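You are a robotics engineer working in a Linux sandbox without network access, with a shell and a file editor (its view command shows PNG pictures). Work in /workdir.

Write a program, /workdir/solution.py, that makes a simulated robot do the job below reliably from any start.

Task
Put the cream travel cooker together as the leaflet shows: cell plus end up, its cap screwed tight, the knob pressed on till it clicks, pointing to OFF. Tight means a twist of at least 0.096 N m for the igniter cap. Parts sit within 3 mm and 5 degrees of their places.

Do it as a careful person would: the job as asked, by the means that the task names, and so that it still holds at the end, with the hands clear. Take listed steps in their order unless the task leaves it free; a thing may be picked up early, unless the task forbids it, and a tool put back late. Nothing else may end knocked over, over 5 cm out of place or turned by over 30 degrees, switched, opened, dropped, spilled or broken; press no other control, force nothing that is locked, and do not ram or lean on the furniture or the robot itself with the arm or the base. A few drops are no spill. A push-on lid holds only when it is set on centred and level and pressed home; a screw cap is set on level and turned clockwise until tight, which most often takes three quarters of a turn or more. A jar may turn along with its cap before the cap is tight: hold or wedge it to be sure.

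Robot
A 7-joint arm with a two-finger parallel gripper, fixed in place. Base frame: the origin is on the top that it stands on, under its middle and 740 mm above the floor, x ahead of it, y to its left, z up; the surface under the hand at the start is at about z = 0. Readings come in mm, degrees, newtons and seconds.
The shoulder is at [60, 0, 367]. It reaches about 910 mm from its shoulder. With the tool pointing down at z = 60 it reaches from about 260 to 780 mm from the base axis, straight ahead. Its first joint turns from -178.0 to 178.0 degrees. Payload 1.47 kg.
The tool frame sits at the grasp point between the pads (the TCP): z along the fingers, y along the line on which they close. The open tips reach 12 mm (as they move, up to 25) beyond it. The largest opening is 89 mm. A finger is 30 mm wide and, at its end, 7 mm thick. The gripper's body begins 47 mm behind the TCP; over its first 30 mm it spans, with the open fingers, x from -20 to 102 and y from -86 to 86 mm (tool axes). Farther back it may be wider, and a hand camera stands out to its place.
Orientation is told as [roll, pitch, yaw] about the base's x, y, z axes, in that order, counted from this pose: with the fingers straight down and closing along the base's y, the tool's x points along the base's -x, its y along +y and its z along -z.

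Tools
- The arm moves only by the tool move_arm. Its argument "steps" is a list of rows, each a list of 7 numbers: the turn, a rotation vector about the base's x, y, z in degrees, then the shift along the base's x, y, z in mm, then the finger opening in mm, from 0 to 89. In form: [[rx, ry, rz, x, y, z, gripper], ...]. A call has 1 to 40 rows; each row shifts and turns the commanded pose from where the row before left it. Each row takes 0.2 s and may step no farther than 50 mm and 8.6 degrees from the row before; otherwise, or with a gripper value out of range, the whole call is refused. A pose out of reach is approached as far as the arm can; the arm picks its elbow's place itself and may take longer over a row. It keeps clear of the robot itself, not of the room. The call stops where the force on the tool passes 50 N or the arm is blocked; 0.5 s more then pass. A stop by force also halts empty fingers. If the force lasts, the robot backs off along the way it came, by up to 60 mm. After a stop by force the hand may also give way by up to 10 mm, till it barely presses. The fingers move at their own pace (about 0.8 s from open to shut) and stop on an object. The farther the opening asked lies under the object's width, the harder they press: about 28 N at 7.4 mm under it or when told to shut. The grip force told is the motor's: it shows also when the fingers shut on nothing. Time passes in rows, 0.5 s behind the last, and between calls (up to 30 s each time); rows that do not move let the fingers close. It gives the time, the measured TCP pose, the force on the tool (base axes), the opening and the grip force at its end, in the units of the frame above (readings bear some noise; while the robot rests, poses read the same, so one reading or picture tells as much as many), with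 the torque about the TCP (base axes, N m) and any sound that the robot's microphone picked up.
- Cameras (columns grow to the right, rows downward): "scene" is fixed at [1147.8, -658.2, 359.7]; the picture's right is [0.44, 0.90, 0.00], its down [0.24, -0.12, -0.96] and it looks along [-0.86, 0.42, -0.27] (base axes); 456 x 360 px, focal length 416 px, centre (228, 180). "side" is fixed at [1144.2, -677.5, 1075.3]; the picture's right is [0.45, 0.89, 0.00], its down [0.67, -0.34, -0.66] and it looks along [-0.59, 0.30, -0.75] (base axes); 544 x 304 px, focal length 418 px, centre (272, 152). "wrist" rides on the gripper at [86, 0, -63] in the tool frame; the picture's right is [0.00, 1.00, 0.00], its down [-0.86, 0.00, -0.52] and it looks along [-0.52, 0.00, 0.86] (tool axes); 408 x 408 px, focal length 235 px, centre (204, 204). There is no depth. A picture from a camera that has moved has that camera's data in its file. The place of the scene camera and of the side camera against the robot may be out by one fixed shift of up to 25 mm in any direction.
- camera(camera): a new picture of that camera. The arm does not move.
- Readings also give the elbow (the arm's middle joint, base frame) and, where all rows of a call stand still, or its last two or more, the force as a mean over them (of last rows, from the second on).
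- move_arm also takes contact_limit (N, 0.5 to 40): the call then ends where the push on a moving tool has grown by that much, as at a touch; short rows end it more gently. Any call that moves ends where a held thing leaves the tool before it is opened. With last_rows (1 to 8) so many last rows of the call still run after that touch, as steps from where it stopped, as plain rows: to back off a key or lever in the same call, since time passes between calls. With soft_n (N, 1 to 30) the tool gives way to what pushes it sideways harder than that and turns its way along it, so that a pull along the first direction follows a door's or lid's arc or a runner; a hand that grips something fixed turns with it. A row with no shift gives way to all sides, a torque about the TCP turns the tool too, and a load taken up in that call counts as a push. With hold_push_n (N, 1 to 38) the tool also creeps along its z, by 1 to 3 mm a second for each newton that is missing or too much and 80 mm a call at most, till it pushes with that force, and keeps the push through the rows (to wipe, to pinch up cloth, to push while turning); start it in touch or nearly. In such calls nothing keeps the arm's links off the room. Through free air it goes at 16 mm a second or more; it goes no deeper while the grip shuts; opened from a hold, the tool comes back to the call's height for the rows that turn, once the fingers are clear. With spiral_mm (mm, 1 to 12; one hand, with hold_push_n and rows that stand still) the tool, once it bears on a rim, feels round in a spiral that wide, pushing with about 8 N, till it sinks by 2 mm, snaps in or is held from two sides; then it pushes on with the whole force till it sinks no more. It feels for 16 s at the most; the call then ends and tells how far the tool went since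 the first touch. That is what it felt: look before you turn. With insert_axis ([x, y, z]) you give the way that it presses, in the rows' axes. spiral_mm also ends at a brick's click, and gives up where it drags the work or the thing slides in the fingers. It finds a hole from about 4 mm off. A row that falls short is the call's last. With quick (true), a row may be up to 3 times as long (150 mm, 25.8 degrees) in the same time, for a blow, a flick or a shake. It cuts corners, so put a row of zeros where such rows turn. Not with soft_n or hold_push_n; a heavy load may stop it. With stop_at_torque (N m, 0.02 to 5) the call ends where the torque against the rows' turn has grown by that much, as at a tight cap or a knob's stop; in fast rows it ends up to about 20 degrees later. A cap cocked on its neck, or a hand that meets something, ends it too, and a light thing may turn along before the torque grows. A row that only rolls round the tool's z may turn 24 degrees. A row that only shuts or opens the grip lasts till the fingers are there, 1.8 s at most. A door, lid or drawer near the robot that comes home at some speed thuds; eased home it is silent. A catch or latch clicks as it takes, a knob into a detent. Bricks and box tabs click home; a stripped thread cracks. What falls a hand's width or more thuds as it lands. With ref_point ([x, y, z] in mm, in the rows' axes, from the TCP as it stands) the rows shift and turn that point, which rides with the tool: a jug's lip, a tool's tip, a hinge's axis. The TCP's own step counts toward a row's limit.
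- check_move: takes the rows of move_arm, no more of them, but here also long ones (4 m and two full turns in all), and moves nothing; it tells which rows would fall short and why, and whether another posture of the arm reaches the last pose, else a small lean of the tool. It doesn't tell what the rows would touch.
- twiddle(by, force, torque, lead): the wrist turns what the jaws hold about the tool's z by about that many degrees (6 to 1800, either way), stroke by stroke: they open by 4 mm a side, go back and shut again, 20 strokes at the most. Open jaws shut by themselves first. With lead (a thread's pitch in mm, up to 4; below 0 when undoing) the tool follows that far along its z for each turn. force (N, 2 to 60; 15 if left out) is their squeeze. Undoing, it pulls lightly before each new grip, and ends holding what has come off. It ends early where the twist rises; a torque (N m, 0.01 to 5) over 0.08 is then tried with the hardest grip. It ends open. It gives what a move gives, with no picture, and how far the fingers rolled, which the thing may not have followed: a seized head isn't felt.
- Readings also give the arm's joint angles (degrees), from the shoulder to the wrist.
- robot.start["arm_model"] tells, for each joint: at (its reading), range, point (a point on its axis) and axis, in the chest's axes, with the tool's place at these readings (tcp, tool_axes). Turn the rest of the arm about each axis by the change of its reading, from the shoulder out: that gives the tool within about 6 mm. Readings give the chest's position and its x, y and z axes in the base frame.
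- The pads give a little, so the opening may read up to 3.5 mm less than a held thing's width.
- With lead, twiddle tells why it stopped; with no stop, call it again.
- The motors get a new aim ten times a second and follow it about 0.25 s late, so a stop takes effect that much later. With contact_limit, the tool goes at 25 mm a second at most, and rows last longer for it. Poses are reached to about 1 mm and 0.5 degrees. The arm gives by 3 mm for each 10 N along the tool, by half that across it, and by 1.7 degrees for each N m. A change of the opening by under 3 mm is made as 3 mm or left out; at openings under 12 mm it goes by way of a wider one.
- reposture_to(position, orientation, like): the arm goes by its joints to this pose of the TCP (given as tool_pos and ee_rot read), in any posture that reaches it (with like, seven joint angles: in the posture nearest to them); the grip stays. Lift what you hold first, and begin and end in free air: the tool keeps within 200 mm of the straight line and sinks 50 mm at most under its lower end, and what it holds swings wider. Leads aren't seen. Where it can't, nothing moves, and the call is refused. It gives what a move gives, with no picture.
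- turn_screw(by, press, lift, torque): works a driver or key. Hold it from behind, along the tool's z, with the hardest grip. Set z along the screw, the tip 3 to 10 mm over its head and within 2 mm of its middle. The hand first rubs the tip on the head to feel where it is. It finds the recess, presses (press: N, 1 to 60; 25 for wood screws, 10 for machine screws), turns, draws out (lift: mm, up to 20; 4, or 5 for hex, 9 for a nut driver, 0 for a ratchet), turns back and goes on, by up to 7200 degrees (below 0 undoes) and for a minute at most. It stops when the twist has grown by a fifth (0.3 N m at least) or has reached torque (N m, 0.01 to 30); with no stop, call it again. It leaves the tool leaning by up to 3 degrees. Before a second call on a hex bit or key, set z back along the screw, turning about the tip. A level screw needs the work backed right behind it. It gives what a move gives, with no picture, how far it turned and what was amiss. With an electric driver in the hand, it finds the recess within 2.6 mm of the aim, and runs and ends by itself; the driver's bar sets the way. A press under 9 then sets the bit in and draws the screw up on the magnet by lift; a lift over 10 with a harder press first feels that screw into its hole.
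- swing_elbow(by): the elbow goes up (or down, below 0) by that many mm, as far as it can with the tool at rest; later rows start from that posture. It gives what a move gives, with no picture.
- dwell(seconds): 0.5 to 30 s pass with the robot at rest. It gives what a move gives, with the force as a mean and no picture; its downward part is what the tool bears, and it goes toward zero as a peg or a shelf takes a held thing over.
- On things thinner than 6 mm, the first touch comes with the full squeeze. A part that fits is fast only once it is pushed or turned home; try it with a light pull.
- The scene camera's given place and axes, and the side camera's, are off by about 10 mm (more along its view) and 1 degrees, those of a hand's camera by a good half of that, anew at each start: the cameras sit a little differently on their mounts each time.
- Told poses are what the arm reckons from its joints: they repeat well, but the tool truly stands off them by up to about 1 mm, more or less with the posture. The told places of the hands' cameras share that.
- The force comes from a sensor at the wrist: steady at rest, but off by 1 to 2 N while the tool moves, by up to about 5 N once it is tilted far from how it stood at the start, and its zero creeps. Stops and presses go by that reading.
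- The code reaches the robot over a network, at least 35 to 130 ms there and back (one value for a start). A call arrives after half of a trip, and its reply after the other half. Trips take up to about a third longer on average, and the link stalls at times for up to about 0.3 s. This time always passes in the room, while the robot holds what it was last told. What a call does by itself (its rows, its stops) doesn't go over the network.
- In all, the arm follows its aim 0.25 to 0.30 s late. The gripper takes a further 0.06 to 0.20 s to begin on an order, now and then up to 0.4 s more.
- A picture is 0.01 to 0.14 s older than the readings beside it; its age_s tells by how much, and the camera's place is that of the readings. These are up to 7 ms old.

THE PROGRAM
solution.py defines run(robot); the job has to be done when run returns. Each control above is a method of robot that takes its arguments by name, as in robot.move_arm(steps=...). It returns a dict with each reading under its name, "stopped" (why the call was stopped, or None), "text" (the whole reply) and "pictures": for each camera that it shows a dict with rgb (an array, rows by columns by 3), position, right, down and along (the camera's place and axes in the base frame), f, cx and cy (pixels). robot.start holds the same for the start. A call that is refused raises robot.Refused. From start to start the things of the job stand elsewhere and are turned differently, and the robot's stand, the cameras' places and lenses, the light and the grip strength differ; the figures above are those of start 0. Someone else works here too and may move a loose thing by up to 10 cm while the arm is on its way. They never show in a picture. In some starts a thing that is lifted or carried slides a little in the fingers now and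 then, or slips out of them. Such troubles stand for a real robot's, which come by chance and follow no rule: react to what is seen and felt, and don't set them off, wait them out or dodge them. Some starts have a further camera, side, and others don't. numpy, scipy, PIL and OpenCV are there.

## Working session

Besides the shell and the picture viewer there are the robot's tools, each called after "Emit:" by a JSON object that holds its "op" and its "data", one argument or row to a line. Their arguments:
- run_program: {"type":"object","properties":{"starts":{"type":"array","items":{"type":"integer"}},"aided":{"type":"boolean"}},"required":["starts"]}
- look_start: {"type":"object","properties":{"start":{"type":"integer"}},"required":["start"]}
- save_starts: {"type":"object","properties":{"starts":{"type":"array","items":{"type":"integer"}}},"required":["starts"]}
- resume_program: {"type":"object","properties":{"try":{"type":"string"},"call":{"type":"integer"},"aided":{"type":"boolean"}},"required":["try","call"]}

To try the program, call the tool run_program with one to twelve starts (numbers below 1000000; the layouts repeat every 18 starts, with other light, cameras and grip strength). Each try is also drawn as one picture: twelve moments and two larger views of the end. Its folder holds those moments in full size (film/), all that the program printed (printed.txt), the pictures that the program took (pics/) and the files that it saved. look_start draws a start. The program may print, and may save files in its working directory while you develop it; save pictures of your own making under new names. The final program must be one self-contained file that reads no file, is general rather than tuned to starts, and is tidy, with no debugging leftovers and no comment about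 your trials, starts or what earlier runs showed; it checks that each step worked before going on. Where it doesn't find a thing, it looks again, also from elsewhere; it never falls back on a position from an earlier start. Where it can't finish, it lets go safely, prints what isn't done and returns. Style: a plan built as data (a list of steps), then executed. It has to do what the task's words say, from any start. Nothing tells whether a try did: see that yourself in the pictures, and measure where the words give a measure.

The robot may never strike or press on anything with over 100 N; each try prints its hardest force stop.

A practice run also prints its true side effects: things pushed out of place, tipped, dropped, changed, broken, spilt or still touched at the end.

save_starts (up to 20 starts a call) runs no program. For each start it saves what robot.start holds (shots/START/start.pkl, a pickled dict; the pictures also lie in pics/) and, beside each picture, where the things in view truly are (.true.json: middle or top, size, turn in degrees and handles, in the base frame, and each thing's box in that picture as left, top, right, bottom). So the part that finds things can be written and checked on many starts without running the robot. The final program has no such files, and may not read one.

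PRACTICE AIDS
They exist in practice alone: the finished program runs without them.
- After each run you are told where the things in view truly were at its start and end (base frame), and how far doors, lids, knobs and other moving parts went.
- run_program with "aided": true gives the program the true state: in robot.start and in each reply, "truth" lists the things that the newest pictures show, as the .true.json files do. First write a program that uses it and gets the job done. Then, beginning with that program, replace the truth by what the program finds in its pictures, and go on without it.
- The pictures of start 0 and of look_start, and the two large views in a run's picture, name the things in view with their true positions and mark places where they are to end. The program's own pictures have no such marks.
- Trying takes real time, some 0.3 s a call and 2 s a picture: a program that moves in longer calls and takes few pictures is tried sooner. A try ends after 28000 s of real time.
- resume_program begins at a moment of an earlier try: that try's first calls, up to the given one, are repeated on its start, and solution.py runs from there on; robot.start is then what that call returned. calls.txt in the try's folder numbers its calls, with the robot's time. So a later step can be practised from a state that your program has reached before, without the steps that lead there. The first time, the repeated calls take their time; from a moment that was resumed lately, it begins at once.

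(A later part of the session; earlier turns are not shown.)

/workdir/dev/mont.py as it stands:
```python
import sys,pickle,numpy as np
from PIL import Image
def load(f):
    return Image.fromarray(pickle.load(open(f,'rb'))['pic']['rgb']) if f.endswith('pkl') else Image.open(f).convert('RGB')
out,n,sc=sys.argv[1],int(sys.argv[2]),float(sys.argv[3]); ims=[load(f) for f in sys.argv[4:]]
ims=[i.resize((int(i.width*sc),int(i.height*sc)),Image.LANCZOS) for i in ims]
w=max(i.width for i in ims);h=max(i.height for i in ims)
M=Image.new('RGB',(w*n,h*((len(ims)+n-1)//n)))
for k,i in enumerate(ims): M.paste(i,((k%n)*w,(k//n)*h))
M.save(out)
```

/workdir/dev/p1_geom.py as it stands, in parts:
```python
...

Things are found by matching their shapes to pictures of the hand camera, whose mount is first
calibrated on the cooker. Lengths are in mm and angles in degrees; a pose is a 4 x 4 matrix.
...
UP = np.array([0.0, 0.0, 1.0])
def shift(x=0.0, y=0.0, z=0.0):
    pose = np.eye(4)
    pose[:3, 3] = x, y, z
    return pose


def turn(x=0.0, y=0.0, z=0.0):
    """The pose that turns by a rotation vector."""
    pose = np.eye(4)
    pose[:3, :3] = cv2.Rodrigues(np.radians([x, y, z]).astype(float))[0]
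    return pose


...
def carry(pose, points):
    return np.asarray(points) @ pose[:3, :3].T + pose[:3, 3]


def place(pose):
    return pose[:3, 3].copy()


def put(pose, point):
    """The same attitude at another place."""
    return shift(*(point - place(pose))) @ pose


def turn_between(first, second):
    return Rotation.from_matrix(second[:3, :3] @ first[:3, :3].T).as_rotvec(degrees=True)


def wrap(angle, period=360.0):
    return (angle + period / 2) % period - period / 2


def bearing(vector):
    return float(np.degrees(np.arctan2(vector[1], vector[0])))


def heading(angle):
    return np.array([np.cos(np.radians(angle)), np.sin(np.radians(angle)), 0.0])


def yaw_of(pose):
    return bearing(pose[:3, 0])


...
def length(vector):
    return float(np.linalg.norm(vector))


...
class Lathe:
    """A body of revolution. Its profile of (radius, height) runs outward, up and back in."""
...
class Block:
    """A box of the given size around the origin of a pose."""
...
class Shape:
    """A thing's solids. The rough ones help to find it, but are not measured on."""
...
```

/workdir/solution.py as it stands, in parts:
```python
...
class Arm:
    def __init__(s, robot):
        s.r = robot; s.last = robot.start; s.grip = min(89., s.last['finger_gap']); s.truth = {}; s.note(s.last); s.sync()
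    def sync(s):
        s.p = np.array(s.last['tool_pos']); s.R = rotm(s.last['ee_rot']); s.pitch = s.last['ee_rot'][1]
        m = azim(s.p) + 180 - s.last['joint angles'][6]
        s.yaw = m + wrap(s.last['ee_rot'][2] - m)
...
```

```bash
cd /workdir; cat > dev/p2_shapes.py <<'E'
# ---------------------------------------------------------------- the things

DECK, WELL_FLOOR = 70.0, 54.0
TUBE, STEM = (129.0, 55.0), (129.0, -58.0)
TUBE_TOP, STEM_TOP, JET_TOP, RIM_TOP = 77.5, 83.6, 80.0, 75.0
TRAY_FLOOR, HOLDER_FLOOR = 4.0, 4.0
PRONGS = (45, 135, 225, 315)


def disc(radius, height, paint):
    return Lathe([(radius, height), (0, height)], paint)


RIM = Lathe([(75.7, DECK), (73.4, RIM_TOP), (63, RIM_TOP), (63, DECK)], "steel")
JET = Lathe([(8.9, 66), (8.9, 76.8), (7.1, JET_TOP), (0, JET_TOP)], "brass")
HOB = Shape([RIM, JET, Lathe([(61, DECK), (25, DECK)], "cream")])
COOKER = Shape(
    [RIM, JET,
     Lathe([(11.15, DECK), (11.15, TUBE_TOP), (7.7, TUBE_TOP), (7.7, DECK)], "black", TUBE),
     Lathe([(2.9, DECK), (2.9, STEM_TOP), (0, STEM_TOP)], "brass", STEM)],
    [Block(shift(33, 0, 40.3), (258.4, 208.2, 55.2), "cream")])
BOWL = Shape([Lathe([(19.9, 0), (59.4, 0), (59.9, 34), (58.6, 34), (57.4, 2), (19.9, 2), (19.9, 0)], "steel")])
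BURNER = Shape([Lathe([(9.3, 0), (17.8, 0), (17.8, 30), (28, 30), (28, 46), (23, 46), (22.2, 38.2),
                       (9.3, 38.2), (9.3, 0)], "steel")])
CROWN = Shape([Lathe([(0, 0), (21, 0), (21, 7), (29, 7), (29, 16.3), (25, 20), (0, 20)], "brass")])
TRIVET = Shape([Lathe([(77.2, 0), (84, 0), (84, 7.5), (77.2, 7.5), (77.2, 0)], "black")]
               + [Block(turn(z=prong) @ shift(81, 0, 34.5), (9, 5, 55), "black") for prong in PRONGS]
               + [Block(turn(z=prong) @ shift(61.6, 0, 56.8), (47.6, 5, 10.4), "black") for prong in PRONGS])
CELL = Shape([Lathe([(0, 0), (7, 0), (7, 35.7)], "green"),
              Lathe([(7, 35.7), (7, 49), (2.5, 49), (2.5, 50.3), (0, 50.3)], "copper")])
HOLDER = Shape([Lathe([(0, 0), (19, 0), (19, 3), (11.9, 22), (8.4, 22), (8.4, HOLDER_FLOOR), (0, HOLDER_FLOOR)],
                      "black")])
CAP = Shape([Lathe([(0, 21), (12, 21), (12, 0), (15.3, 0), (14.7, 23.8), (0, 23.8)], "black"),
             Lathe([(6.6, 23.8), (6.6, 25), (0, 25)], "red")])
KNOB_TOP = 21.4
KNOB = Shape([Lathe([(0, 0), (19, 0), (19, 8), (16.4, 8), (15.9, KNOB_TOP), (0, KNOB_TOP)], "red")])
LEAFLET = Shape([Block(turn(x=-25) @ shift(0, 0, 146), (420, 2, 292), "paper")])

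# ---------------------------------------------------------------- the hand

OPEN = 89.0
DOWN = np.diag([-1.0, 1.0, -1.0, 1.0])


def fingertip(gap):
    """How far the tips reach beyond the TCP: the fingers swing on links as they close."""
    return float(np.sqrt(55.0 ** 2 - (gap / 2 - 9) ** 2)) - 30


def finger_blocks(gap):
    tip = fingertip(gap)
    return [block for side in (-1, 1) for block in (
        Block(shift(0, side * (gap / 2 + 4), tip - 30), (32, 9, 62), "black"),
        Block(shift(0, side * (gap / 2 + 8), tip - 45), (30, 16, 44), "black"),
        Block(shift(0, side * (gap / 2 + 18), tip - 65), (36, 40, 30), "black"))]


E
cat > dev/p4_arm.py <<'E'
# ---------------------------------------------------------------- the arm

WRIST_BACK, WRIST_ASIDE = 247.0, 76.0
WRIST_RANGE = (150.0, 632.0)
ROLL_RANGE = 160.0


class Trouble(Exception):
    """A step did not go as it should."""


def tool_pose(point, yaw, lean=0.0):
    """Fingers down; a lean above zero tips them toward the camera's side."""
    return shift(*point) @ turn(z=yaw) @ turn(y=lean) @ DOWN


def swing_of(pose):
    """The rotation vector that takes fingers pointing down to those of the pose."""
    axis = np.cross(-UP, pose[:3, 2])
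    return axis / max(length(axis), 1e-9) * np.degrees(np.arctan2(length(axis), -pose[2, 2]))


class Arm:
    """Moves the tool to poses, and keeps the latest readings."""

    def __init__(self, robot):
        self.robot = robot
        self.reading = robot.start
        self.opening = OPEN
        self.shoulder = np.add(robot.start["chest position"], robot.start["arm_model"]["point"][0])

    @property
    def pose(self):
        pose = shift(*self.reading["tool_pos"])
        pose[:3, :3] = Rotation.from_euler("xyz", self.reading["ee_rot"], degrees=True).as_matrix()
        return pose @ DOWN

    @property
    def gap(self):
        return self.reading["finger_gap"]

    @property
    def force(self):
        return np.array(self.reading["ft_force"])

    def azimuth(self, point):
        return bearing(point - self.shoulder)

    def roll(self, pose):
        """The wrist's turn at a pose; it is zero with the camera on the far side of the hand."""
        upright = turn(*-swing_of(pose)) @ pose
        return wrap(yaw_of(upright) - self.azimuth(carry(pose, (0, 0, -WRIST_BACK))))

    def stretch(self, pose):
        """The distance from the shoulder to the wrist, with the elbow up."""
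        joint = carry(pose, (0, 0, -WRIST_BACK))
        outward = heading(self.azimuth(joint))
        outward -= pose[:3, 2] * (outward @ pose[:3, 2])
        return length(joint - WRIST_ASIDE * outward / length(outward) - self.shoulder)

    def reaches(self, pose):
        return WRIST_RANGE[0] < self.stretch(pose) < WRIST_RANGE[1] and abs(self.roll(pose)) < ROLL_RANGE

    def call(self, control, **arguments):
        self.reading = getattr(self.robot, control)(**arguments)
        return self.reading

    def send(self, rows, **options):
        """Runs rows of turn and shift; returns why they were stopped, or None."""
        rows = [[float(value) for value in row] + [float(self.opening)] for row in rows]
        for first in range(0, len(rows), 40):
            if self.call("move_arm", steps=rows[first:first + 40], **options)["stopped"]:
                break
        return self.reading["stopped"]

    def _coordinates(self, pose):
        """Azimuth, radius, height, yaw and swing. The yaw counts on through the wrist's range."""
        offset = place(pose) - self.shoulder
        yaw = self.roll(pose) + self.azimuth(carry(pose, (0, 0, -WRIST_BACK))) + 180
        return np.r_[bearing(offset), length(offset[:2]), offset[2], yaw, swing_of(pose)]

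    def path(self, start, target, pace=40.0, turn_pace=7.5):
        """Poses from start to target, on an arc around the shoulder."""
        first, last = self._coordinates(start), self._coordinates(target)
        change = last - first
        way = length([np.radians(change[0]) * max(first[1], last[1]), change[1], change[2]])
        count = int(max(way / pace, length(change[3:]) / turn_pace)) + 1
        return [shift(*(self.shoulder + c[1] * heading(c[0]) + c[2] * UP)) @ turn(*c[4:]) @ turn(z=c[3]) @ DOWN
                for c in np.linspace(first, last, count + 1)]

    def rows(self, target, pace=40.0, turn_pace=7.5):
        poses = self.path(self.pose, target, pace, turn_pace)
        return [np.r_[turn_between(a, b), place(b) - place(a)] for a, b in zip(poses, poses[1:])]

    def move(self, target, pace=40.0, turn_pace=7.5):
        """Goes to a pose through free air."""
        stopped = self.send(self.rows(target, pace, turn_pace) + [np.zeros(6)] * 2)
        if stopped or length(place(target) - place(self.pose)) > 15:
            raise Trouble(stopped or "a pose was out of reach")

    def settle(self, target, within=0.15):
        """Goes to a pose and corrects what the arm falls short of it."""
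        for _ in range(4):
            if length(place(target) - place(self.pose)) < within and length(turn_between(self.pose, target)) < 0.2:
                break
            self.move(target, pace=15)

    def wait(self, rows=3):
        self.send([np.zeros(6)] * rows)

    def grip(self, opening):
        self.opening = float(np.clip(opening, 0, OPEN))
        self.wait()

    def raise_elbow(self, target):
        """Goes by the joints to a pose high over the table, ending with the elbow up."""
        angles = Rotation.from_matrix((target @ DOWN)[:3, :3]).as_euler("xyz", degrees=True)
        like = [self.azimuth(place(target)), -20, 0, 110, 0, 70, -self.roll(target)]
        self.call("reposture_to", position=place(target).tolist(), orientation=angles.tolist(),
                  like=[float(angle) for angle in like])


E
cat > dev/gather.py <<'E'
import pickle
def run(robot):
    a = Arm(robot); T = {t['name']: t for t in robot.start['truth']}
    def pic(name):
        o = robot.camera(camera='wrist'); T.update({t['name']: t for t in o['truth']}); r = a.reading
        print(name, r['tool_pos'], r['joint angles'], round(a.roll(a.pose)), round(a.stretch(a.pose)))
        pickle.dump(dict(pic=o['pictures']['wrist'], truth=dict(T), tool=(r['tool_pos'], r['ee_rot'], r['finger_gap'])), open(name + '.pkl', 'wb'))
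    def above(p, h):
        t = tool_pose((0, 0, 0), a.azimuth(p) + 180, 31)
        return put(t, np.array([p[0], p[1], h]) - carry(t, (86, 0, -63)))
    p = place(a.pose); a.move(put(a.pose, np.array([p[0], p[1], 420])))
    a.raise_elbow(above(a.shoulder + 480 * heading(a.azimuth(p)), 600)); a.wait(); pic('first')
    c = np.array(T['cream travel cooker']['centre'])
    a.move(above(a.shoulder + max(480, length((c - a.shoulder)[:2])) * heading(a.azimuth(c)), 600)); pic('over')
    for k, (h, r) in enumerate(((270, 0), (150, -45), (150, -135), (150, 45), (150, 135), (270, 135))):
        a.move(tool_pose((c[0], c[1], h), a.azimuth(c) + 180 + r)); pic(f'cal{k}')
    p = (np.array(T['brass flame crown']['centre']) + T['igniter cell']['centre']) / 2
    t = tool_pose((p[0], p[1], 220), a.azimuth(p) + 180, 8); assert a.reaches(t)
    a.move(t); pic('tray')
    p = np.array(T['black trivet']['centre']); t = above(p - 60 * heading(a.azimuth(p)), 330)
    if not a.reaches(t): t = tool_pose((p[0], p[1], 250), a.azimuth(p) + 180, 8)
    a.move(t); pic('trivet')
E
cat dev/p1_geom.py dev/p2_shapes.py dev/p4_arm.py dev/gather.py > solution.py; head -c 300 runs/003_start0/printed.txt
```

```text
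[{'name': 'cream travel cooker', 'centre': [316.0, -312.0, 42.0], 'size': [260.0, 232.0, 84.0], 'yaw': -7.0, 'tilt': 0, 'foot_top_z': [0.0, 84.0]}, {'name': 'steel spill bowl', 'centre': [561.0, -279.0, 21.0], 'size': [120.0, 120.0, 34.0], 'yaw': 1.0, 'tilt': 0, 'foot_top_z': [4.0, 38.0]}, {'name': 
```

Emit:
{"op": "run_program", "data": {
  "starts": [0,1,2,3],
  "aided": true
}}

```text
start 0: the program ran to its end; ended at 40 s after 22 calls; force stops 0; side effects: none; picture: runs/008_start0/film.png
truly, at the start (base frame, mm): cream travel cooker middle [316.0, -312.0, 42.0], turned -7.0 degrees; steel spill bowl middle [561.0, -279.0, 21.0], turned 1.0 degrees; grey burner middle [697.0, -256.0, 27.0], turned -130.0 degrees; brass flame crown middle [674.0, -341.0, 14.0], turned 1.0 degrees; black trivet middle [8.0, -337.0, 35.0], turned 27.0 degrees; igniter cell middle [524.0, -402.0, 33.0], turned 1.0 degrees; igniter cap middle [606.0, -416.0, 16.0], turned 91.0 degrees; red gas knob middle [667.0, -409.0, 15.0], turned 51.0 degrees; cooker leaflet middle [493.0, 10.0, 133.0], turned 14.0 degrees; second draining tray middle [602.0, -326.0, 6.0], turned 1.0 degrees
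truly, at the end (base frame, mm): cream travel cooker middle [316.0, -312.0, 42.0], turned -7.0 degrees; steel spill bowl middle [561.0, -279.0, 21.0], turned 1.0 degrees; grey burner middle [697.0, -256.0, 27.0], turned -130.0 degrees; brass flame crown middle [674.0, -341.0, 14.0], turned 1.0 degrees; black trivet middle [8.0, -337.0, 35.0], turned 27.0 degrees; igniter cell middle [524.0, -402.0, 33.0], turned 1.0 degrees; igniter cap middle [606.0, -416.0, 16.0], turned 91.0 degrees; red gas knob middle [667.0, -409.0, 15.0], turned 51.0 degrees; first draining tray middle [8.0, -337.0, 6.0], turned 15.0 degrees; letter p block middle [-233.0, -218.0, 13.0], turned -8.0 degrees; letter r block middle [-205.0, -156.0, 13.0], turned -86.0 degrees; letter z block middle [-297.0, -218.0, 13.0], turned -80.0 degrees; letter a block middle [-265.0, -156.0, 13.0], turned -102.0 degrees; letter s block middle [-233.0, -94.0, 13.0], turned 12.0 degrees; second letter tray middle [-265.0, -125.0, 6.0], turned 0.0 degrees; letter s block middle [-325.0, -156.0, 13.0], turned -79.0 degrees
first [484.7, -109.8, 501.4] [-32.1, -31.6, 13.5, 128.6, 11.9, 51.5, -8.9] 0 393
over [338.3, -339.1, 502.2] [-52.5, -30.4, 1.6, 128.5, 0.7, 51.1, -0.5] 0 395
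cal0 [316.2, -311.9, 269.0] [-50.6, -8.4, -0.1, 136.2, 0.4, 52.1, -0.5] 0 359
cal1 [315.8, -312.4, 150.5] [-50.4, 6.6, -0.3, 142.6, 0.2, 30.8, 44.8] -45 329
cal2 [316.3, -311.9, 150.3] [-41.2, 6.7, -9.3, 142.7, 2.4, 30.7, 133.3] -135 329
cal3 [316.0, -312.2, 150.1] [-58.8, 6.8, 8.0, 142.5, -1.7, 30.9, -43.5] 45 329
cal4 [315.5, -312.3, 150.7] [-64.5, 6.8, 13.5, 142.6, -2.8, 30.9, -133.0] 135 329
cal5 [316.9, -311.6, 270.2] [-63.3, -8.6, 12.4, 135.9, 2.4, 52.6, -136.7] 135 361
tray [598.9, -371.7, 220.1] [-40.7, 36.3, 7.8, 86.6, -6.0, 49.5, 3.2] 0 552
trivet [7.9, -337.5, 250.2] [-83.4, -25.4, -15.9, 156.2, -10.4, 41.0, 8.0] 0 261

start 1: the program ran to its end; ended at 37 s after 22 calls; force stops 0; side effects: none; picture: runs/008_start1/film.png
truly, at the start (base frame, mm): cream travel cooker middle [581.0, -112.0, 42.0], turned 35.0 degrees; steel spill bowl middle [366.0, 17.0, 21.0], turned 145.0 degrees; grey burner middle [259.0, 66.0, 27.0], turned 145.0 degrees; brass flame crown middle [311.0, 133.0, 14.0], turned 145.0 degrees; black trivet middle [801.0, -305.0, 35.0], turned 157.0 degrees; igniter cell middle [468.0, 96.0, 33.0], turned 145.0 degrees; igniter cap middle [414.0, 134.0, 16.0], turned 145.0 degrees; red gas knob middle [379.0, 181.0, 15.0], turned -40.0 degrees; cell holder middle [468.0, 96.0, 15.0], turned 145.0 degrees; second draining tray middle [361.0, 80.0, 6.0], turned 145.0 degrees
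truly, at the end (base frame, mm): cream travel cooker middle [581.0, -112.0, 42.0], turned 35.0 degrees; steel spill bowl middle [366.0, 17.0, 21.0], turned 145.0 degrees; grey burner middle [259.0, 66.0, 27.0], turned 145.0 degrees; brass flame crown middle [311.0, 133.0, 14.0], turned 145.0 degrees; black trivet middle [801.0, -305.0, 35.0], turned 157.0 degrees; igniter cell middle [468.0, 96.0, 33.0], turned 145.0 degrees; igniter cap middle [414.0, 134.0, 16.0], turned 145.0 degrees; red gas knob middle [379.0, 181.0, 15.0], turned -40.0 degrees; first draining tray middle [801.0, -305.0, 6.0], turned 145.0 degrees; cooker leaflet middle [350.0, -339.0, 133.0], turned 127.0 degrees; letter r block middle [821.0, -600.0, 13.0], turned 49.0 degrees; letter p block middle [885.0, -576.0, 13.0], turned 127.0 degrees
first [391.4, 288.0, 501.9] [30.4, -30.8, 8.1, 128.5, 7.2, 51.2, -5.8] 0 394
over [540.6, -103.8, 501.5] [1.1, -20.5, -11.1, 120.5, -6.7, 48.8, 5.4] -1 429
cal0 [580.5, -111.9, 269.7] [0.3, 15.4, -13.6, 107.6, 4.4, 57.6, -3.2] 0 481
cal1 [580.7, -112.6, 150.5] [4.7, 27.0, -17.8, 113.6, 12.0, 40.8, 36.6] -45 456
cal2 [581.0, -112.6, 150.8] [20.7, 31.3, -35.4, 112.6, 26.1, 44.0, 117.1] -135 457
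cal3 [581.3, -111.7, 150.6] [-10.4, 25.9, -1.8, 113.7, 1.1, 40.1, -45.8] 45 457
cal4 [581.4, -111.7, 149.0] [-26.1, 27.1, 14.8, 113.3, -10.5, 40.9, -127.5] 135 458
cal5 [581.0, -111.9, 270.2] [-27.9, 15.8, 17.3, 107.4, -5.6, 57.8, -131.3] 135 481
tray [389.0, 113.3, 220.0] [-10.2, -21.7, 31.4, 157.4, 19.6, 34.6, -14.4] 0 253
trivet [707.7, -265.8, 231.4] [-37.7, 35.0, 16.5, 98.8, -24.1, 17.7, 16.7] 0 509

start 2: the program ran to its end; ended at 35 s after 22 calls; force stops 0; side effects: none; picture: runs/008_start2/film.png
truly, at the start (base frame, mm): cream travel cooker middle [380.0, -388.0, 42.0], turned -170.0 degrees; steel spill bowl middle [274.0, -142.0, 21.0], turned 93.0 degrees; grey burner middle [246.0, -28.0, 27.0], turned 93.0 degrees; brass flame crown middle [331.0, -26.0, 14.0], turned 93.0 degrees; black trivet middle [354.0, -701.0, 35.0], turned 106.0 degrees; igniter cell middle [399.0, -173.0, 33.0], turned 93.0 degrees; igniter cap middle [395.0, -107.0, 16.0], turned 93.0 degrees; red gas knob middle [399.0, -30.0, 15.0], turned 143.0 degrees; cell holder middle [399.0, -173.0, 15.0], turned 93.0 degrees; second draining tray middle [320.0, -99.0, 6.0], turned 93.0 degrees; cooker leaflet middle [46.0, -485.0, 133.0], turned 90.0 degrees
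truly, at the end (base frame, mm): cream travel cooker middle [307.0, -395.0, 42.0], turned -170.0 degrees; steel spill bowl middle [274.0, -142.0, 21.0], turned 93.0 degrees; grey burner middle [246.0, -28.0, 27.0], turned 93.0 degrees; brass flame crown middle [331.0, -26.0, 14.0], turned 93.0 degrees; black trivet middle [354.0, -701.0, 35.0], turned 106.0 degrees; igniter cell middle [399.0, -173.0, 33.0], turned 93.0 degrees; igniter cap middle [395.0, -107.0, 16.0], turned 93.0 degrees; red gas knob middle [399.0, -30.0, 15.0], turned 143.0 degrees; first draining tray middle [354.0, -701.0, 6.0], turned 94.0 degrees; cooker leaflet middle [46.0, -485.0, 133.0], turned 90.0 degrees; letter r block middle [156.0, -905.0, 13.0], turned 4.0 degrees; letter p block middle [218.0, -933.0, 13.0], turned 82.0 degrees; letter a block middle [156.0, -965.0, 13.0], turned -12.0 degrees
first [387.0, -292.7, 501.5] [-24.6, -31.6, -13.3, 128.6, -11.0, 51.4, 8.3] 0 393
over [353.3, -356.3, 502.2] [-29.0, -27.2, -17.0, 124.7, -12.9, 51.2, 9.7] 0 410
cal0 [381.0, -387.3, 269.2] [-27.3, 10.5, -24.2, 115.0, 5.1, 55.5, -3.6] 0 452
cal1 [379.2, -388.3, 150.5] [-24.4, 23.9, -26.7, 120.5, 16.2, 38.9, 33.6] -45 427
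cal2 [380.3, -388.2, 150.2] [-9.0, 29.0, -43.0, 119.5, 29.3, 42.1, 114.6] -135 428
cal3 [380.6, -388.4, 150.3] [-39.6, 22.0, -11.0, 120.6, 6.3, 38.0, -49.3] 45 429
cal4 [380.5, -388.4, 150.3] [-54.5, 21.7, 4.2, 120.4, -3.0, 38.1, -132.6] 135 429
cal5 [379.7, -388.2, 270.2] [-55.0, 9.6, 4.6, 114.9, -0.7, 55.4, -134.9] 135 452
tray [365.2, -100.2, 219.4] [-41.6, -27.1, 26.1, 162.1, 19.9, 36.2, -14.4] 0 229
trivet [315.2, -607.4, 231.3] [-83.2, 27.9, 15.6, 110.2, -23.0, 12.5, 16.7] 0 468

start 3: the program ran to its end; ended at 37 s after 22 calls; force stops 0; side effects: none; picture: runs/008_start3/film.png
truly, at the start (base frame, mm): cream travel cooker middle [618.0, -66.0, 42.0], turned 46.0 degrees; steel spill bowl middle [351.0, 24.0, 21.0], turned 142.0 degrees; grey burner middle [247.0, 78.0, 27.0], turned 142.0 degrees; brass flame crown middle [301.0, 143.0, 14.0], turned 142.0 degrees; black trivet middle [795.0, -305.0, 35.0], turned 136.0 degrees; igniter cell middle [457.0, 98.0, 33.0], turned 142.0 degrees; igniter cap middle [405.0, 139.0, 16.0], turned 142.0 degrees; red gas knob middle [349.0, 192.0, 15.0], turned -168.0 degrees; cell holder middle [457.0, 98.0, 15.0], turned 142.0 degrees; second draining tray middle [349.0, 87.0, 6.0], turned 142.0 degrees
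truly, at the end (base frame, mm): cream travel cooker middle [618.0, -66.0, 42.0], turned 46.0 degrees; steel spill bowl middle [351.0, 24.0, 21.0], turned 142.0 degrees; grey burner middle [247.0, 78.0, 27.0], turned 142.0 degrees; brass flame crown middle [301.0, 143.0, 14.0], turned 142.0 degrees; black trivet middle [795.0, -305.0, 35.0], turned 136.0 degrees; igniter cell middle [457.0, 98.0, 33.0], turned 142.0 degrees; igniter cap middle [405.0, 139.0, 16.0], turned 142.0 degrees; red gas knob middle [349.0, 192.0, 15.0], turned -168.0 degrees; first draining tray middle [795.0, -305.0, 6.0], turned 124.0 degrees; cooker leaflet middle [371.0, -382.0, 133.0], turned 125.0 degrees; letter r block middle [821.0, -600.0, 13.0], turned 49.0 degrees; letter p block middle [885.0, -576.0, 13.0], turned 127.0 degrees
first [460.6, 178.8, 502.1] [35.2, -31.0, -8.5, 128.6, -7.4, 51.1, 5.7] 0 394
over [577.3, -61.6, 501.9] [19.4, -15.9, -22.9, 115.4, -9.7, 48.5, 6.8] 0 450
cal0 [617.6, -65.4, 269.8] [17.3, 22.6, -27.9, 99.8, 12.0, 60.6, -8.1] 0 509
cal1 [618.0, -66.6, 150.0] [20.1, 34.8, -30.3, 105.1, 23.6, 46.4, 29.4] -45 487
cal2 [617.9, -66.1, 149.8] [33.3, 41.8, -46.7, 103.5, 38.1, 52.0, 110.6] -135 488
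cal3 [618.3, -65.5, 150.6] [6.4, 31.6, -14.5, 105.5, 10.4, 44.5, -51.5] 45 489
cal4 [618.6, -65.3, 150.1] [-10.4, 30.8, 4.1, 105.6, -3.1, 43.8, -132.9] 135 488
cal5 [617.7, -66.6, 270.2] [-11.6, 20.5, 5.4, 99.9, -1.9, 59.8, -133.8] 135 509
tray [378.7, 121.0, 220.3] [5.7, -21.1, 16.4, 158.8, 10.0, 34.0, -7.3] 0 248
trivet [701.9, -266.2, 232.0] [-27.2, 32.7, 4.8, 101.2, -7.2, 15.3, 5.1] 0 504
```

```bash
cd /workdir; sed -i '/print(name, r/d' solution.py
```

```text
(no output)
```

Emit:
{"op": "run_program", "data": {
  "starts": [5,6,8,9,12,14,16,33],
  "aided": true
}}

```text
start 5: the program ran to its end; ended at 37 s after 22 calls; force stops 0; side effects: none; picture: runs/009_start5/film.png
truly, at the start (base frame, mm): cream travel cooker middle [580.0, -105.0, 42.0], turned 130.0 degrees; steel spill bowl middle [326.0, 3.0, 21.0], turned 134.0 degrees; grey burner middle [230.0, 70.0, 27.0], turned 134.0 degrees; brass flame crown middle [293.0, 127.0, 14.0], turned 134.0 degrees; black trivet middle [775.0, -363.0, 35.0], turned 158.0 degrees; igniter cell middle [440.0, 62.0, 33.0], turned 134.0 degrees; igniter cap middle [406.0, 130.0, 16.0], turned -61.0 degrees; red gas knob middle [346.0, 170.0, 15.0], turned -176.0 degrees; cell holder middle [440.0, 62.0, 15.0], turned 134.0 degrees; cooker leaflet middle [329.0, -280.0, 133.0], turned 134.0 degrees; second draining tray middle [332.0, 65.0, 6.0], turned 134.0 degrees
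truly, at the end (base frame, mm): cream travel cooker middle [580.0, -105.0, 42.0], turned 130.0 degrees; steel spill bowl middle [326.0, 3.0, 21.0], turned 134.0 degrees; grey burner middle [230.0, 70.0, 27.0], turned 134.0 degrees; brass flame crown middle [293.0, 127.0, 14.0], turned 134.0 degrees; black trivet middle [775.0, -363.0, 35.0], turned 158.0 degrees; igniter cell middle [440.0, 62.0, 33.0], turned 134.0 degrees; igniter cap middle [406.0, 130.0, 16.0], turned -61.0 degrees; red gas knob middle [346.0, 170.0, 15.0], turned -176.0 degrees; first draining tray middle [775.0, -363.0, 6.0], turned 146.0 degrees; cooker leaflet middle [329.0, -280.0, 133.0], turned 134.0 degrees; letter r block middle [821.0, -600.0, 13.0], turned 49.0 degrees; letter p block middle [885.0, -576.0, 13.0], turned 127.0 degrees; letter s block middle [797.0, -664.0, 13.0], turned 148.0 degrees; letter a block middle [864.0, -642.0, 13.0], turned 33.0 degrees; letter i block middle [734.0, -688.0, 13.0], turned -142.0 degrees; second letter tray middle [842.0, -664.0, 6.0], turned 135.0 degrees

start 6: the program ran to its end; ended at 37 s after 22 calls; force stops 0; side effects: none; picture: runs/009_start6/film.png
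truly, at the start (base frame, mm): cream travel cooker middle [311.0, -275.0, 42.0], turned 88.0 degrees; steel spill bowl middle [266.0, -26.0, 21.0], turned 86.0 degrees; grey burner middle [253.0, 91.0, 27.0], turned 86.0 degrees; brass flame crown middle [334.0, 96.0, 14.0], turned -103.0 degrees; black trivet middle [323.0, -605.0, 35.0], turned 102.0 degrees; igniter cell middle [387.0, -72.0, 33.0], turned 86.0 degrees; igniter cap middle [412.0, 10.0, 16.0], turned 15.0 degrees; red gas knob middle [424.0, 95.0, 15.0], turned 157.0 degrees; cooker leaflet middle [28.0, -394.0, 133.0], turned 86.0 degrees
truly, at the end (base frame, mm): cream travel cooker middle [311.0, -275.0, 42.0], turned 88.0 degrees; steel spill bowl middle [266.0, -26.0, 21.0], turned 86.0 degrees; grey burner middle [253.0, 91.0, 27.0], turned 86.0 degrees; brass flame crown middle [334.0, 96.0, 14.0], turned -103.0 degrees; black trivet middle [323.0, -605.0, 35.0], turned 102.0 degrees; igniter cell middle [387.0, -72.0, 33.0], turned 86.0 degrees; igniter cap middle [412.0, 10.0, 16.0], turned 15.0 degrees; red gas knob middle [424.0, 95.0, 15.0], turned 157.0 degrees; first draining tray middle [323.0, -605.0, 6.0], turned 90.0 degrees; cooker leaflet middle [28.0, -394.0, 133.0], turned 86.0 degrees; letter r block middle [156.0, -805.0, 13.0], turned 4.0 degrees; letter p block middle [218.0, -833.0, 13.0], turned 82.0 degrees; letter s block middle [94.0, -833.0, 13.0], turned 103.0 degrees; letter a block middle [156.0, -865.0, 13.0], turned -12.0 degrees; letter i block middle [32.0, -805.0, 13.0], turned 173.0 degrees; letter z block middle [218.0, -897.0, 13.0], turned 10.0 degrees

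start 8: the program ran to its end; ended at 37 s after 22 calls; force stops 0; side effects: none; picture: runs/009_start8/film.png
truly, at the start (base frame, mm): cream travel cooker middle [600.0, -46.0, 42.0], turned -135.0 degrees; steel spill bowl middle [348.0, 9.0, 21.0], turned 134.0 degrees; grey burner middle [234.0, 92.0, 27.0], turned 45.0 degrees; brass flame crown middle [316.0, 134.0, 14.0], turned 134.0 degrees; black trivet middle [749.0, -346.0, 35.0], turned 136.0 degrees; igniter cell middle [463.0, 66.0, 33.0], turned 134.0 degrees; igniter cap middle [417.0, 114.0, 16.0], turned 134.0 degrees; red gas knob middle [370.0, 175.0, 15.0], turned -176.0 degrees; cell holder middle [463.0, 66.0, 15.0], turned 134.0 degrees; second draining tray middle [355.0, 71.0, 6.0], turned 134.0 degrees
truly, at the end (base frame, mm): cream travel cooker middle [600.0, -46.0, 42.0], turned -135.0 degrees; steel spill bowl middle [348.0, 9.0, 21.0], turned 134.0 degrees; grey burner middle [234.0, 92.0, 27.0], turned 45.0 degrees; brass flame crown middle [316.0, 134.0, 14.0], turned 134.0 degrees; black trivet middle [749.0, -346.0, 35.0], turned 136.0 degrees; igniter cell middle [463.0, 66.0, 33.0], turned 134.0 degrees; igniter cap middle [417.0, 114.0, 16.0], turned 134.0 degrees; red gas knob middle [370.0, 175.0, 15.0], turned -176.0 degrees; first draining tray middle [749.0, -346.0, 6.0], turned 124.0 degrees; cooker leaflet middle [320.0, -345.0, 133.0], turned 145.0 degrees; letter r block middle [821.0, -600.0, 13.0], turned 49.0 degrees; letter p block middle [885.0, -576.0, 13.0], turned 127.0 degrees; letter s block middle [797.0, -664.0, 13.0], turned 148.0 degrees

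start 9: the program ran to its end; ended at 35 s after 22 calls; force stops 0; side effects: none; picture: runs/009_start9/film.png
truly, at the start (base frame, mm): cream travel cooker middle [328.0, -422.0, 42.0], turned 176.0 degrees; steel spill bowl middle [237.0, -176.0, 21.0], turned 92.0 degrees; grey burner middle [211.0, -61.0, 27.0], turned 92.0 degrees; brass flame crown middle [296.0, -62.0, 14.0], turned 92.0 degrees; black trivet middle [320.0, -732.0, 35.0], turned 98.0 degrees; igniter cell middle [361.0, -209.0, 33.0], turned 92.0 degrees; igniter cap middle [334.0, -123.0, 16.0], turned 10.0 degrees; red gas knob middle [381.0, -64.0, 15.0], turned 119.0 degrees; cell holder middle [361.0, -209.0, 15.0], turned 92.0 degrees; second draining tray middle [284.0, -134.0, 6.0], turned 92.0 degrees
truly, at the end (base frame, mm): cream travel cooker middle [328.0, -422.0, 42.0], turned 176.0 degrees; steel spill bowl middle [237.0, -176.0, 21.0], turned 92.0 degrees; grey burner middle [211.0, -61.0, 27.0], turned 92.0 degrees; brass flame crown middle [296.0, -62.0, 14.0], turned 92.0 degrees; black trivet middle [320.0, -732.0, 35.0], turned 98.0 degrees; igniter cell middle [361.0, -209.0, 33.0], turned 92.0 degrees; igniter cap middle [334.0, -123.0, 16.0], turned 10.0 degrees; red gas knob middle [381.0, -64.0, 15.0], turned 119.0 degrees; first draining tray middle [320.0, -732.0, 6.0], turned 86.0 degrees; cooker leaflet middle [17.0, -385.0, 133.0], turned 88.0 degrees; letter r block middle [156.0, -955.0, 13.0], turned 4.0 degrees; letter p block middle [218.0, -983.0, 13.0], turned 82.0 degrees

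start 12: the program ran to its end; ended at 36 s after 22 calls; force stops 0; side effects: none; picture: runs/009_start12/film.png
truly, at the start (base frame, mm): cream travel cooker middle [327.0, -378.0, 42.0], turned 93.0 degrees; steel spill bowl middle [277.0, -135.0, 21.0], turned 88.0 degrees; grey burner middle [258.0, -19.0, 27.0], turned 88.0 degrees; brass flame crown middle [343.0, -25.0, 14.0], turned 88.0 degrees; black trivet middle [375.0, -697.0, 35.0], turned 107.0 degrees; igniter cell middle [398.0, -176.0, 33.0], turned 88.0 degrees; igniter cap middle [400.0, -110.0, 16.0], turned 88.0 degrees; red gas knob middle [411.0, -34.0, 15.0], turned 138.0 degrees; cooker leaflet middle [9.0, -379.0, 133.0], turned 72.0 degrees
truly, at the end (base frame, mm): cream travel cooker middle [327.0, -378.0, 42.0], turned 93.0 degrees; steel spill bowl middle [277.0, -135.0, 21.0], turned 88.0 degrees; grey burner middle [258.0, -19.0, 27.0], turned 88.0 degrees; brass flame crown middle [343.0, -25.0, 14.0], turned 88.0 degrees; black trivet middle [375.0, -697.0, 35.0], turned 107.0 degrees; igniter cell middle [398.0, -176.0, 33.0], turned 88.0 degrees; igniter cap middle [400.0, -110.0, 16.0], turned 88.0 degrees; red gas knob middle [411.0, -34.0, 15.0], turned 138.0 degrees; first draining tray middle [375.0, -697.0, 6.0], turned 95.0 degrees; letter p block middle [218.0, -933.0, 13.0], turned 82.0 degrees; letter r block middle [156.0, -905.0, 13.0], turned 4.0 degrees; cooker leaflet middle [9.0, -379.0, 133.0], turned 72.0 degrees

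start 14: the program ran to its end; ended at 38 s after 22 calls; force stops 0; side effects: none; picture: runs/009_start14/film.png
truly, at the start (base frame, mm): cream travel cooker middle [318.0, -372.0, 42.0], turned 7.0 degrees; steel spill bowl middle [565.0, -263.0, 21.0], turned 4.0 degrees; grey burner middle [678.0, -234.0, 27.0], turned 4.0 degrees; brass flame crown middle [680.0, -319.0, 14.0], turned 4.0 degrees; black trivet middle [3.0, -332.0, 35.0], turned 3.0 degrees; igniter cell middle [534.0, -388.0, 33.0], turned 4.0 degrees; igniter cap middle [600.0, -384.0, 16.0], turned 4.0 degrees; red gas knob middle [677.0, -387.0, 15.0], turned 54.0 degrees; cooker leaflet middle [434.0, -48.0, 133.0], turned -1.0 degrees; cell holder middle [534.0, -388.0, 15.0], turned 4.0 degrees
truly, at the end (base frame, mm): cream travel cooker middle [318.0, -372.0, 42.0], turned 7.0 degrees; steel spill bowl middle [565.0, -263.0, 21.0], turned 4.0 degrees; grey burner middle [678.0, -234.0, 27.0], turned 4.0 degrees; brass flame crown middle [680.0, -319.0, 14.0], turned 4.0 degrees; black trivet middle [3.0, -332.0, 35.0], turned 3.0 degrees; igniter cell middle [534.0, -388.0, 33.0], turned 4.0 degrees; igniter cap middle [600.0, -384.0, 16.0], turned 4.0 degrees; red gas knob middle [677.0, -387.0, 15.0], turned 54.0 degrees; first draining tray middle [3.0, -332.0, 6.0], turned -9.0 degrees; letter p block middle [-233.0, -218.0, 13.0], turned -8.0 degrees; letter r block middle [-205.0, -156.0, 13.0], turned -86.0 degrees; letter a block middle [-265.0, -156.0, 13.0], turned -102.0 degrees; letter z block middle [-297.0, -218.0, 13.0], turned -80.0 degrees; letter s block middle [-233.0, -94.0, 13.0], turned 12.0 degrees; second letter tray middle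 [-265.0, -125.0, 6.0], turned 0.0 degrees; letter i block middle [-205.0, -32.0, 13.0], turned 83.0 degrees

start 16: the program ran to its end; ended at 38 s after 22 calls; force stops 0; side effects: none; picture: runs/009_start16/film.png
truly, at the start (base frame, mm): cream travel cooker middle [606.0, -89.0, 42.0], turned 137.0 degrees; steel spill bowl middle [354.0, 13.0, 21.0], turned 136.0 degrees; grey burner middle [256.0, 76.0, 27.0], turned 136.0 degrees; brass flame crown middle [317.0, 136.0, 14.0], turned 136.0 degrees; black trivet middle [820.0, -291.0, 35.0], turned 153.0 degrees; igniter cell middle [467.0, 75.0, 33.0], turned 136.0 degrees; igniter cap middle [399.0, 108.0, 16.0], turned 103.0 degrees; red gas knob middle [369.0, 180.0, 15.0], turned -174.0 degrees; cell holder middle [467.0, 75.0, 15.0], turned 136.0 degrees; second draining tray middle [359.0, 75.0, 6.0], turned 136.0 degrees
truly, at the end (base frame, mm): cream travel cooker middle [606.0, -89.0, 42.0], turned 137.0 degrees; steel spill bowl middle [354.0, 13.0, 21.0], turned 136.0 degrees; grey burner middle [256.0, 76.0, 27.0], turned 136.0 degrees; brass flame crown middle [317.0, 136.0, 14.0], turned 136.0 degrees; black trivet middle [820.0, -291.0, 35.0], turned 153.0 degrees; igniter cell middle [467.0, 75.0, 33.0], turned 136.0 degrees; igniter cap middle [399.0, 108.0, 16.0], turned 103.0 degrees; red gas knob middle [369.0, 180.0, 15.0], turned -174.0 degrees; first draining tray middle [820.0, -291.0, 6.0], turned 141.0 degrees; cooker leaflet middle [467.0, -411.0, 133.0], turned 121.0 degrees; letter r block middle [821.0, -600.0, 13.0], turned 49.0 degrees; letter p block middle [885.0, -576.0, 13.0], turned 127.0 degrees

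start 33: the program ran to its end; ended at 35 s after 22 calls; force stops 0; side effects: none; picture: runs/009_start33/film.png
truly, at the start (base frame, mm): cream travel cooker middle [389.0, -287.0, 42.0], turned -83.0 degrees; steel spill bowl middle [267.0, -33.0, 21.0], turned 91.0 degrees; grey burner middle [231.0, 97.0, 27.0], turned -1.0 degrees; brass flame crown middle [328.0, 80.0, 14.0], turned 91.0 degrees; black trivet middle [302.0, -599.0, 35.0], turned 102.0 degrees; igniter cell middle [391.0, -68.0, 33.0], turned 91.0 degrees; igniter cap middle [379.0, 7.0, 16.0], turned -115.0 degrees; red gas knob middle [396.0, 75.0, 15.0], turned 141.0 degrees; first draining tray middle [302.0, -599.0, 6.0], turned 90.0 degrees; cooker leaflet middle [3.0, -363.0, 133.0], turned 88.0 degrees; cell holder middle [391.0, -68.0, 15.0], turned 91.0 degrees
truly, at the end (base frame, mm): cream travel cooker middle [389.0, -287.0, 42.0], turned -83.0 degrees; steel spill bowl middle [267.0, -33.0, 21.0], turned 91.0 degrees; grey burner middle [231.0, 97.0, 27.0], turned -1.0 degrees; brass flame crown middle [328.0, 80.0, 14.0], turned 91.0 degrees; black trivet middle [302.0, -599.0, 35.0], turned 102.0 degrees; igniter cell middle [391.0, -68.0, 33.0], turned 91.0 degrees; igniter cap middle [379.0, 7.0, 16.0], turned -115.0 degrees; red gas knob middle [396.0, 75.0, 15.0], turned 141.0 degrees; first draining tray middle [302.0, -599.0, 6.0], turned 90.0 degrees; cooker leaflet middle [3.0, -363.0, 133.0], turned 88.0 degrees; letter r block middle [156.0, -805.0, 13.0], turned 4.0 degrees; letter p block middle [218.0, -833.0, 13.0], turned 82.0 degrees; letter s block middle [94.0, -833.0, 13.0], turned 102.0 degrees; letter a block middle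 [156.0, -865.0, 13.0], turned -12.0 degrees; letter i block middle [32.0, -805.0, 13.0], turned 173.0 degrees; second letter tray middle [125.0, -865.0, 6.0], turned 90.0 degrees
```

```bash
cd /workdir; python3 dev/mont.py /tmp/a.png 4 1 runs/00[89]_*/over.pkl; python3 dev/mont.py /tmp/b.png 4 1 runs/00[89]_*/tray.pkl; ls runs
```

```text
002_start4
003_start0
004_start10
005_start10
007_start9
008_start0
008_start1
008_start2
008_start3
009_start12
009_start14
009_start16
009_start33
009_start5
009_start6
009_start8
009_start9
```

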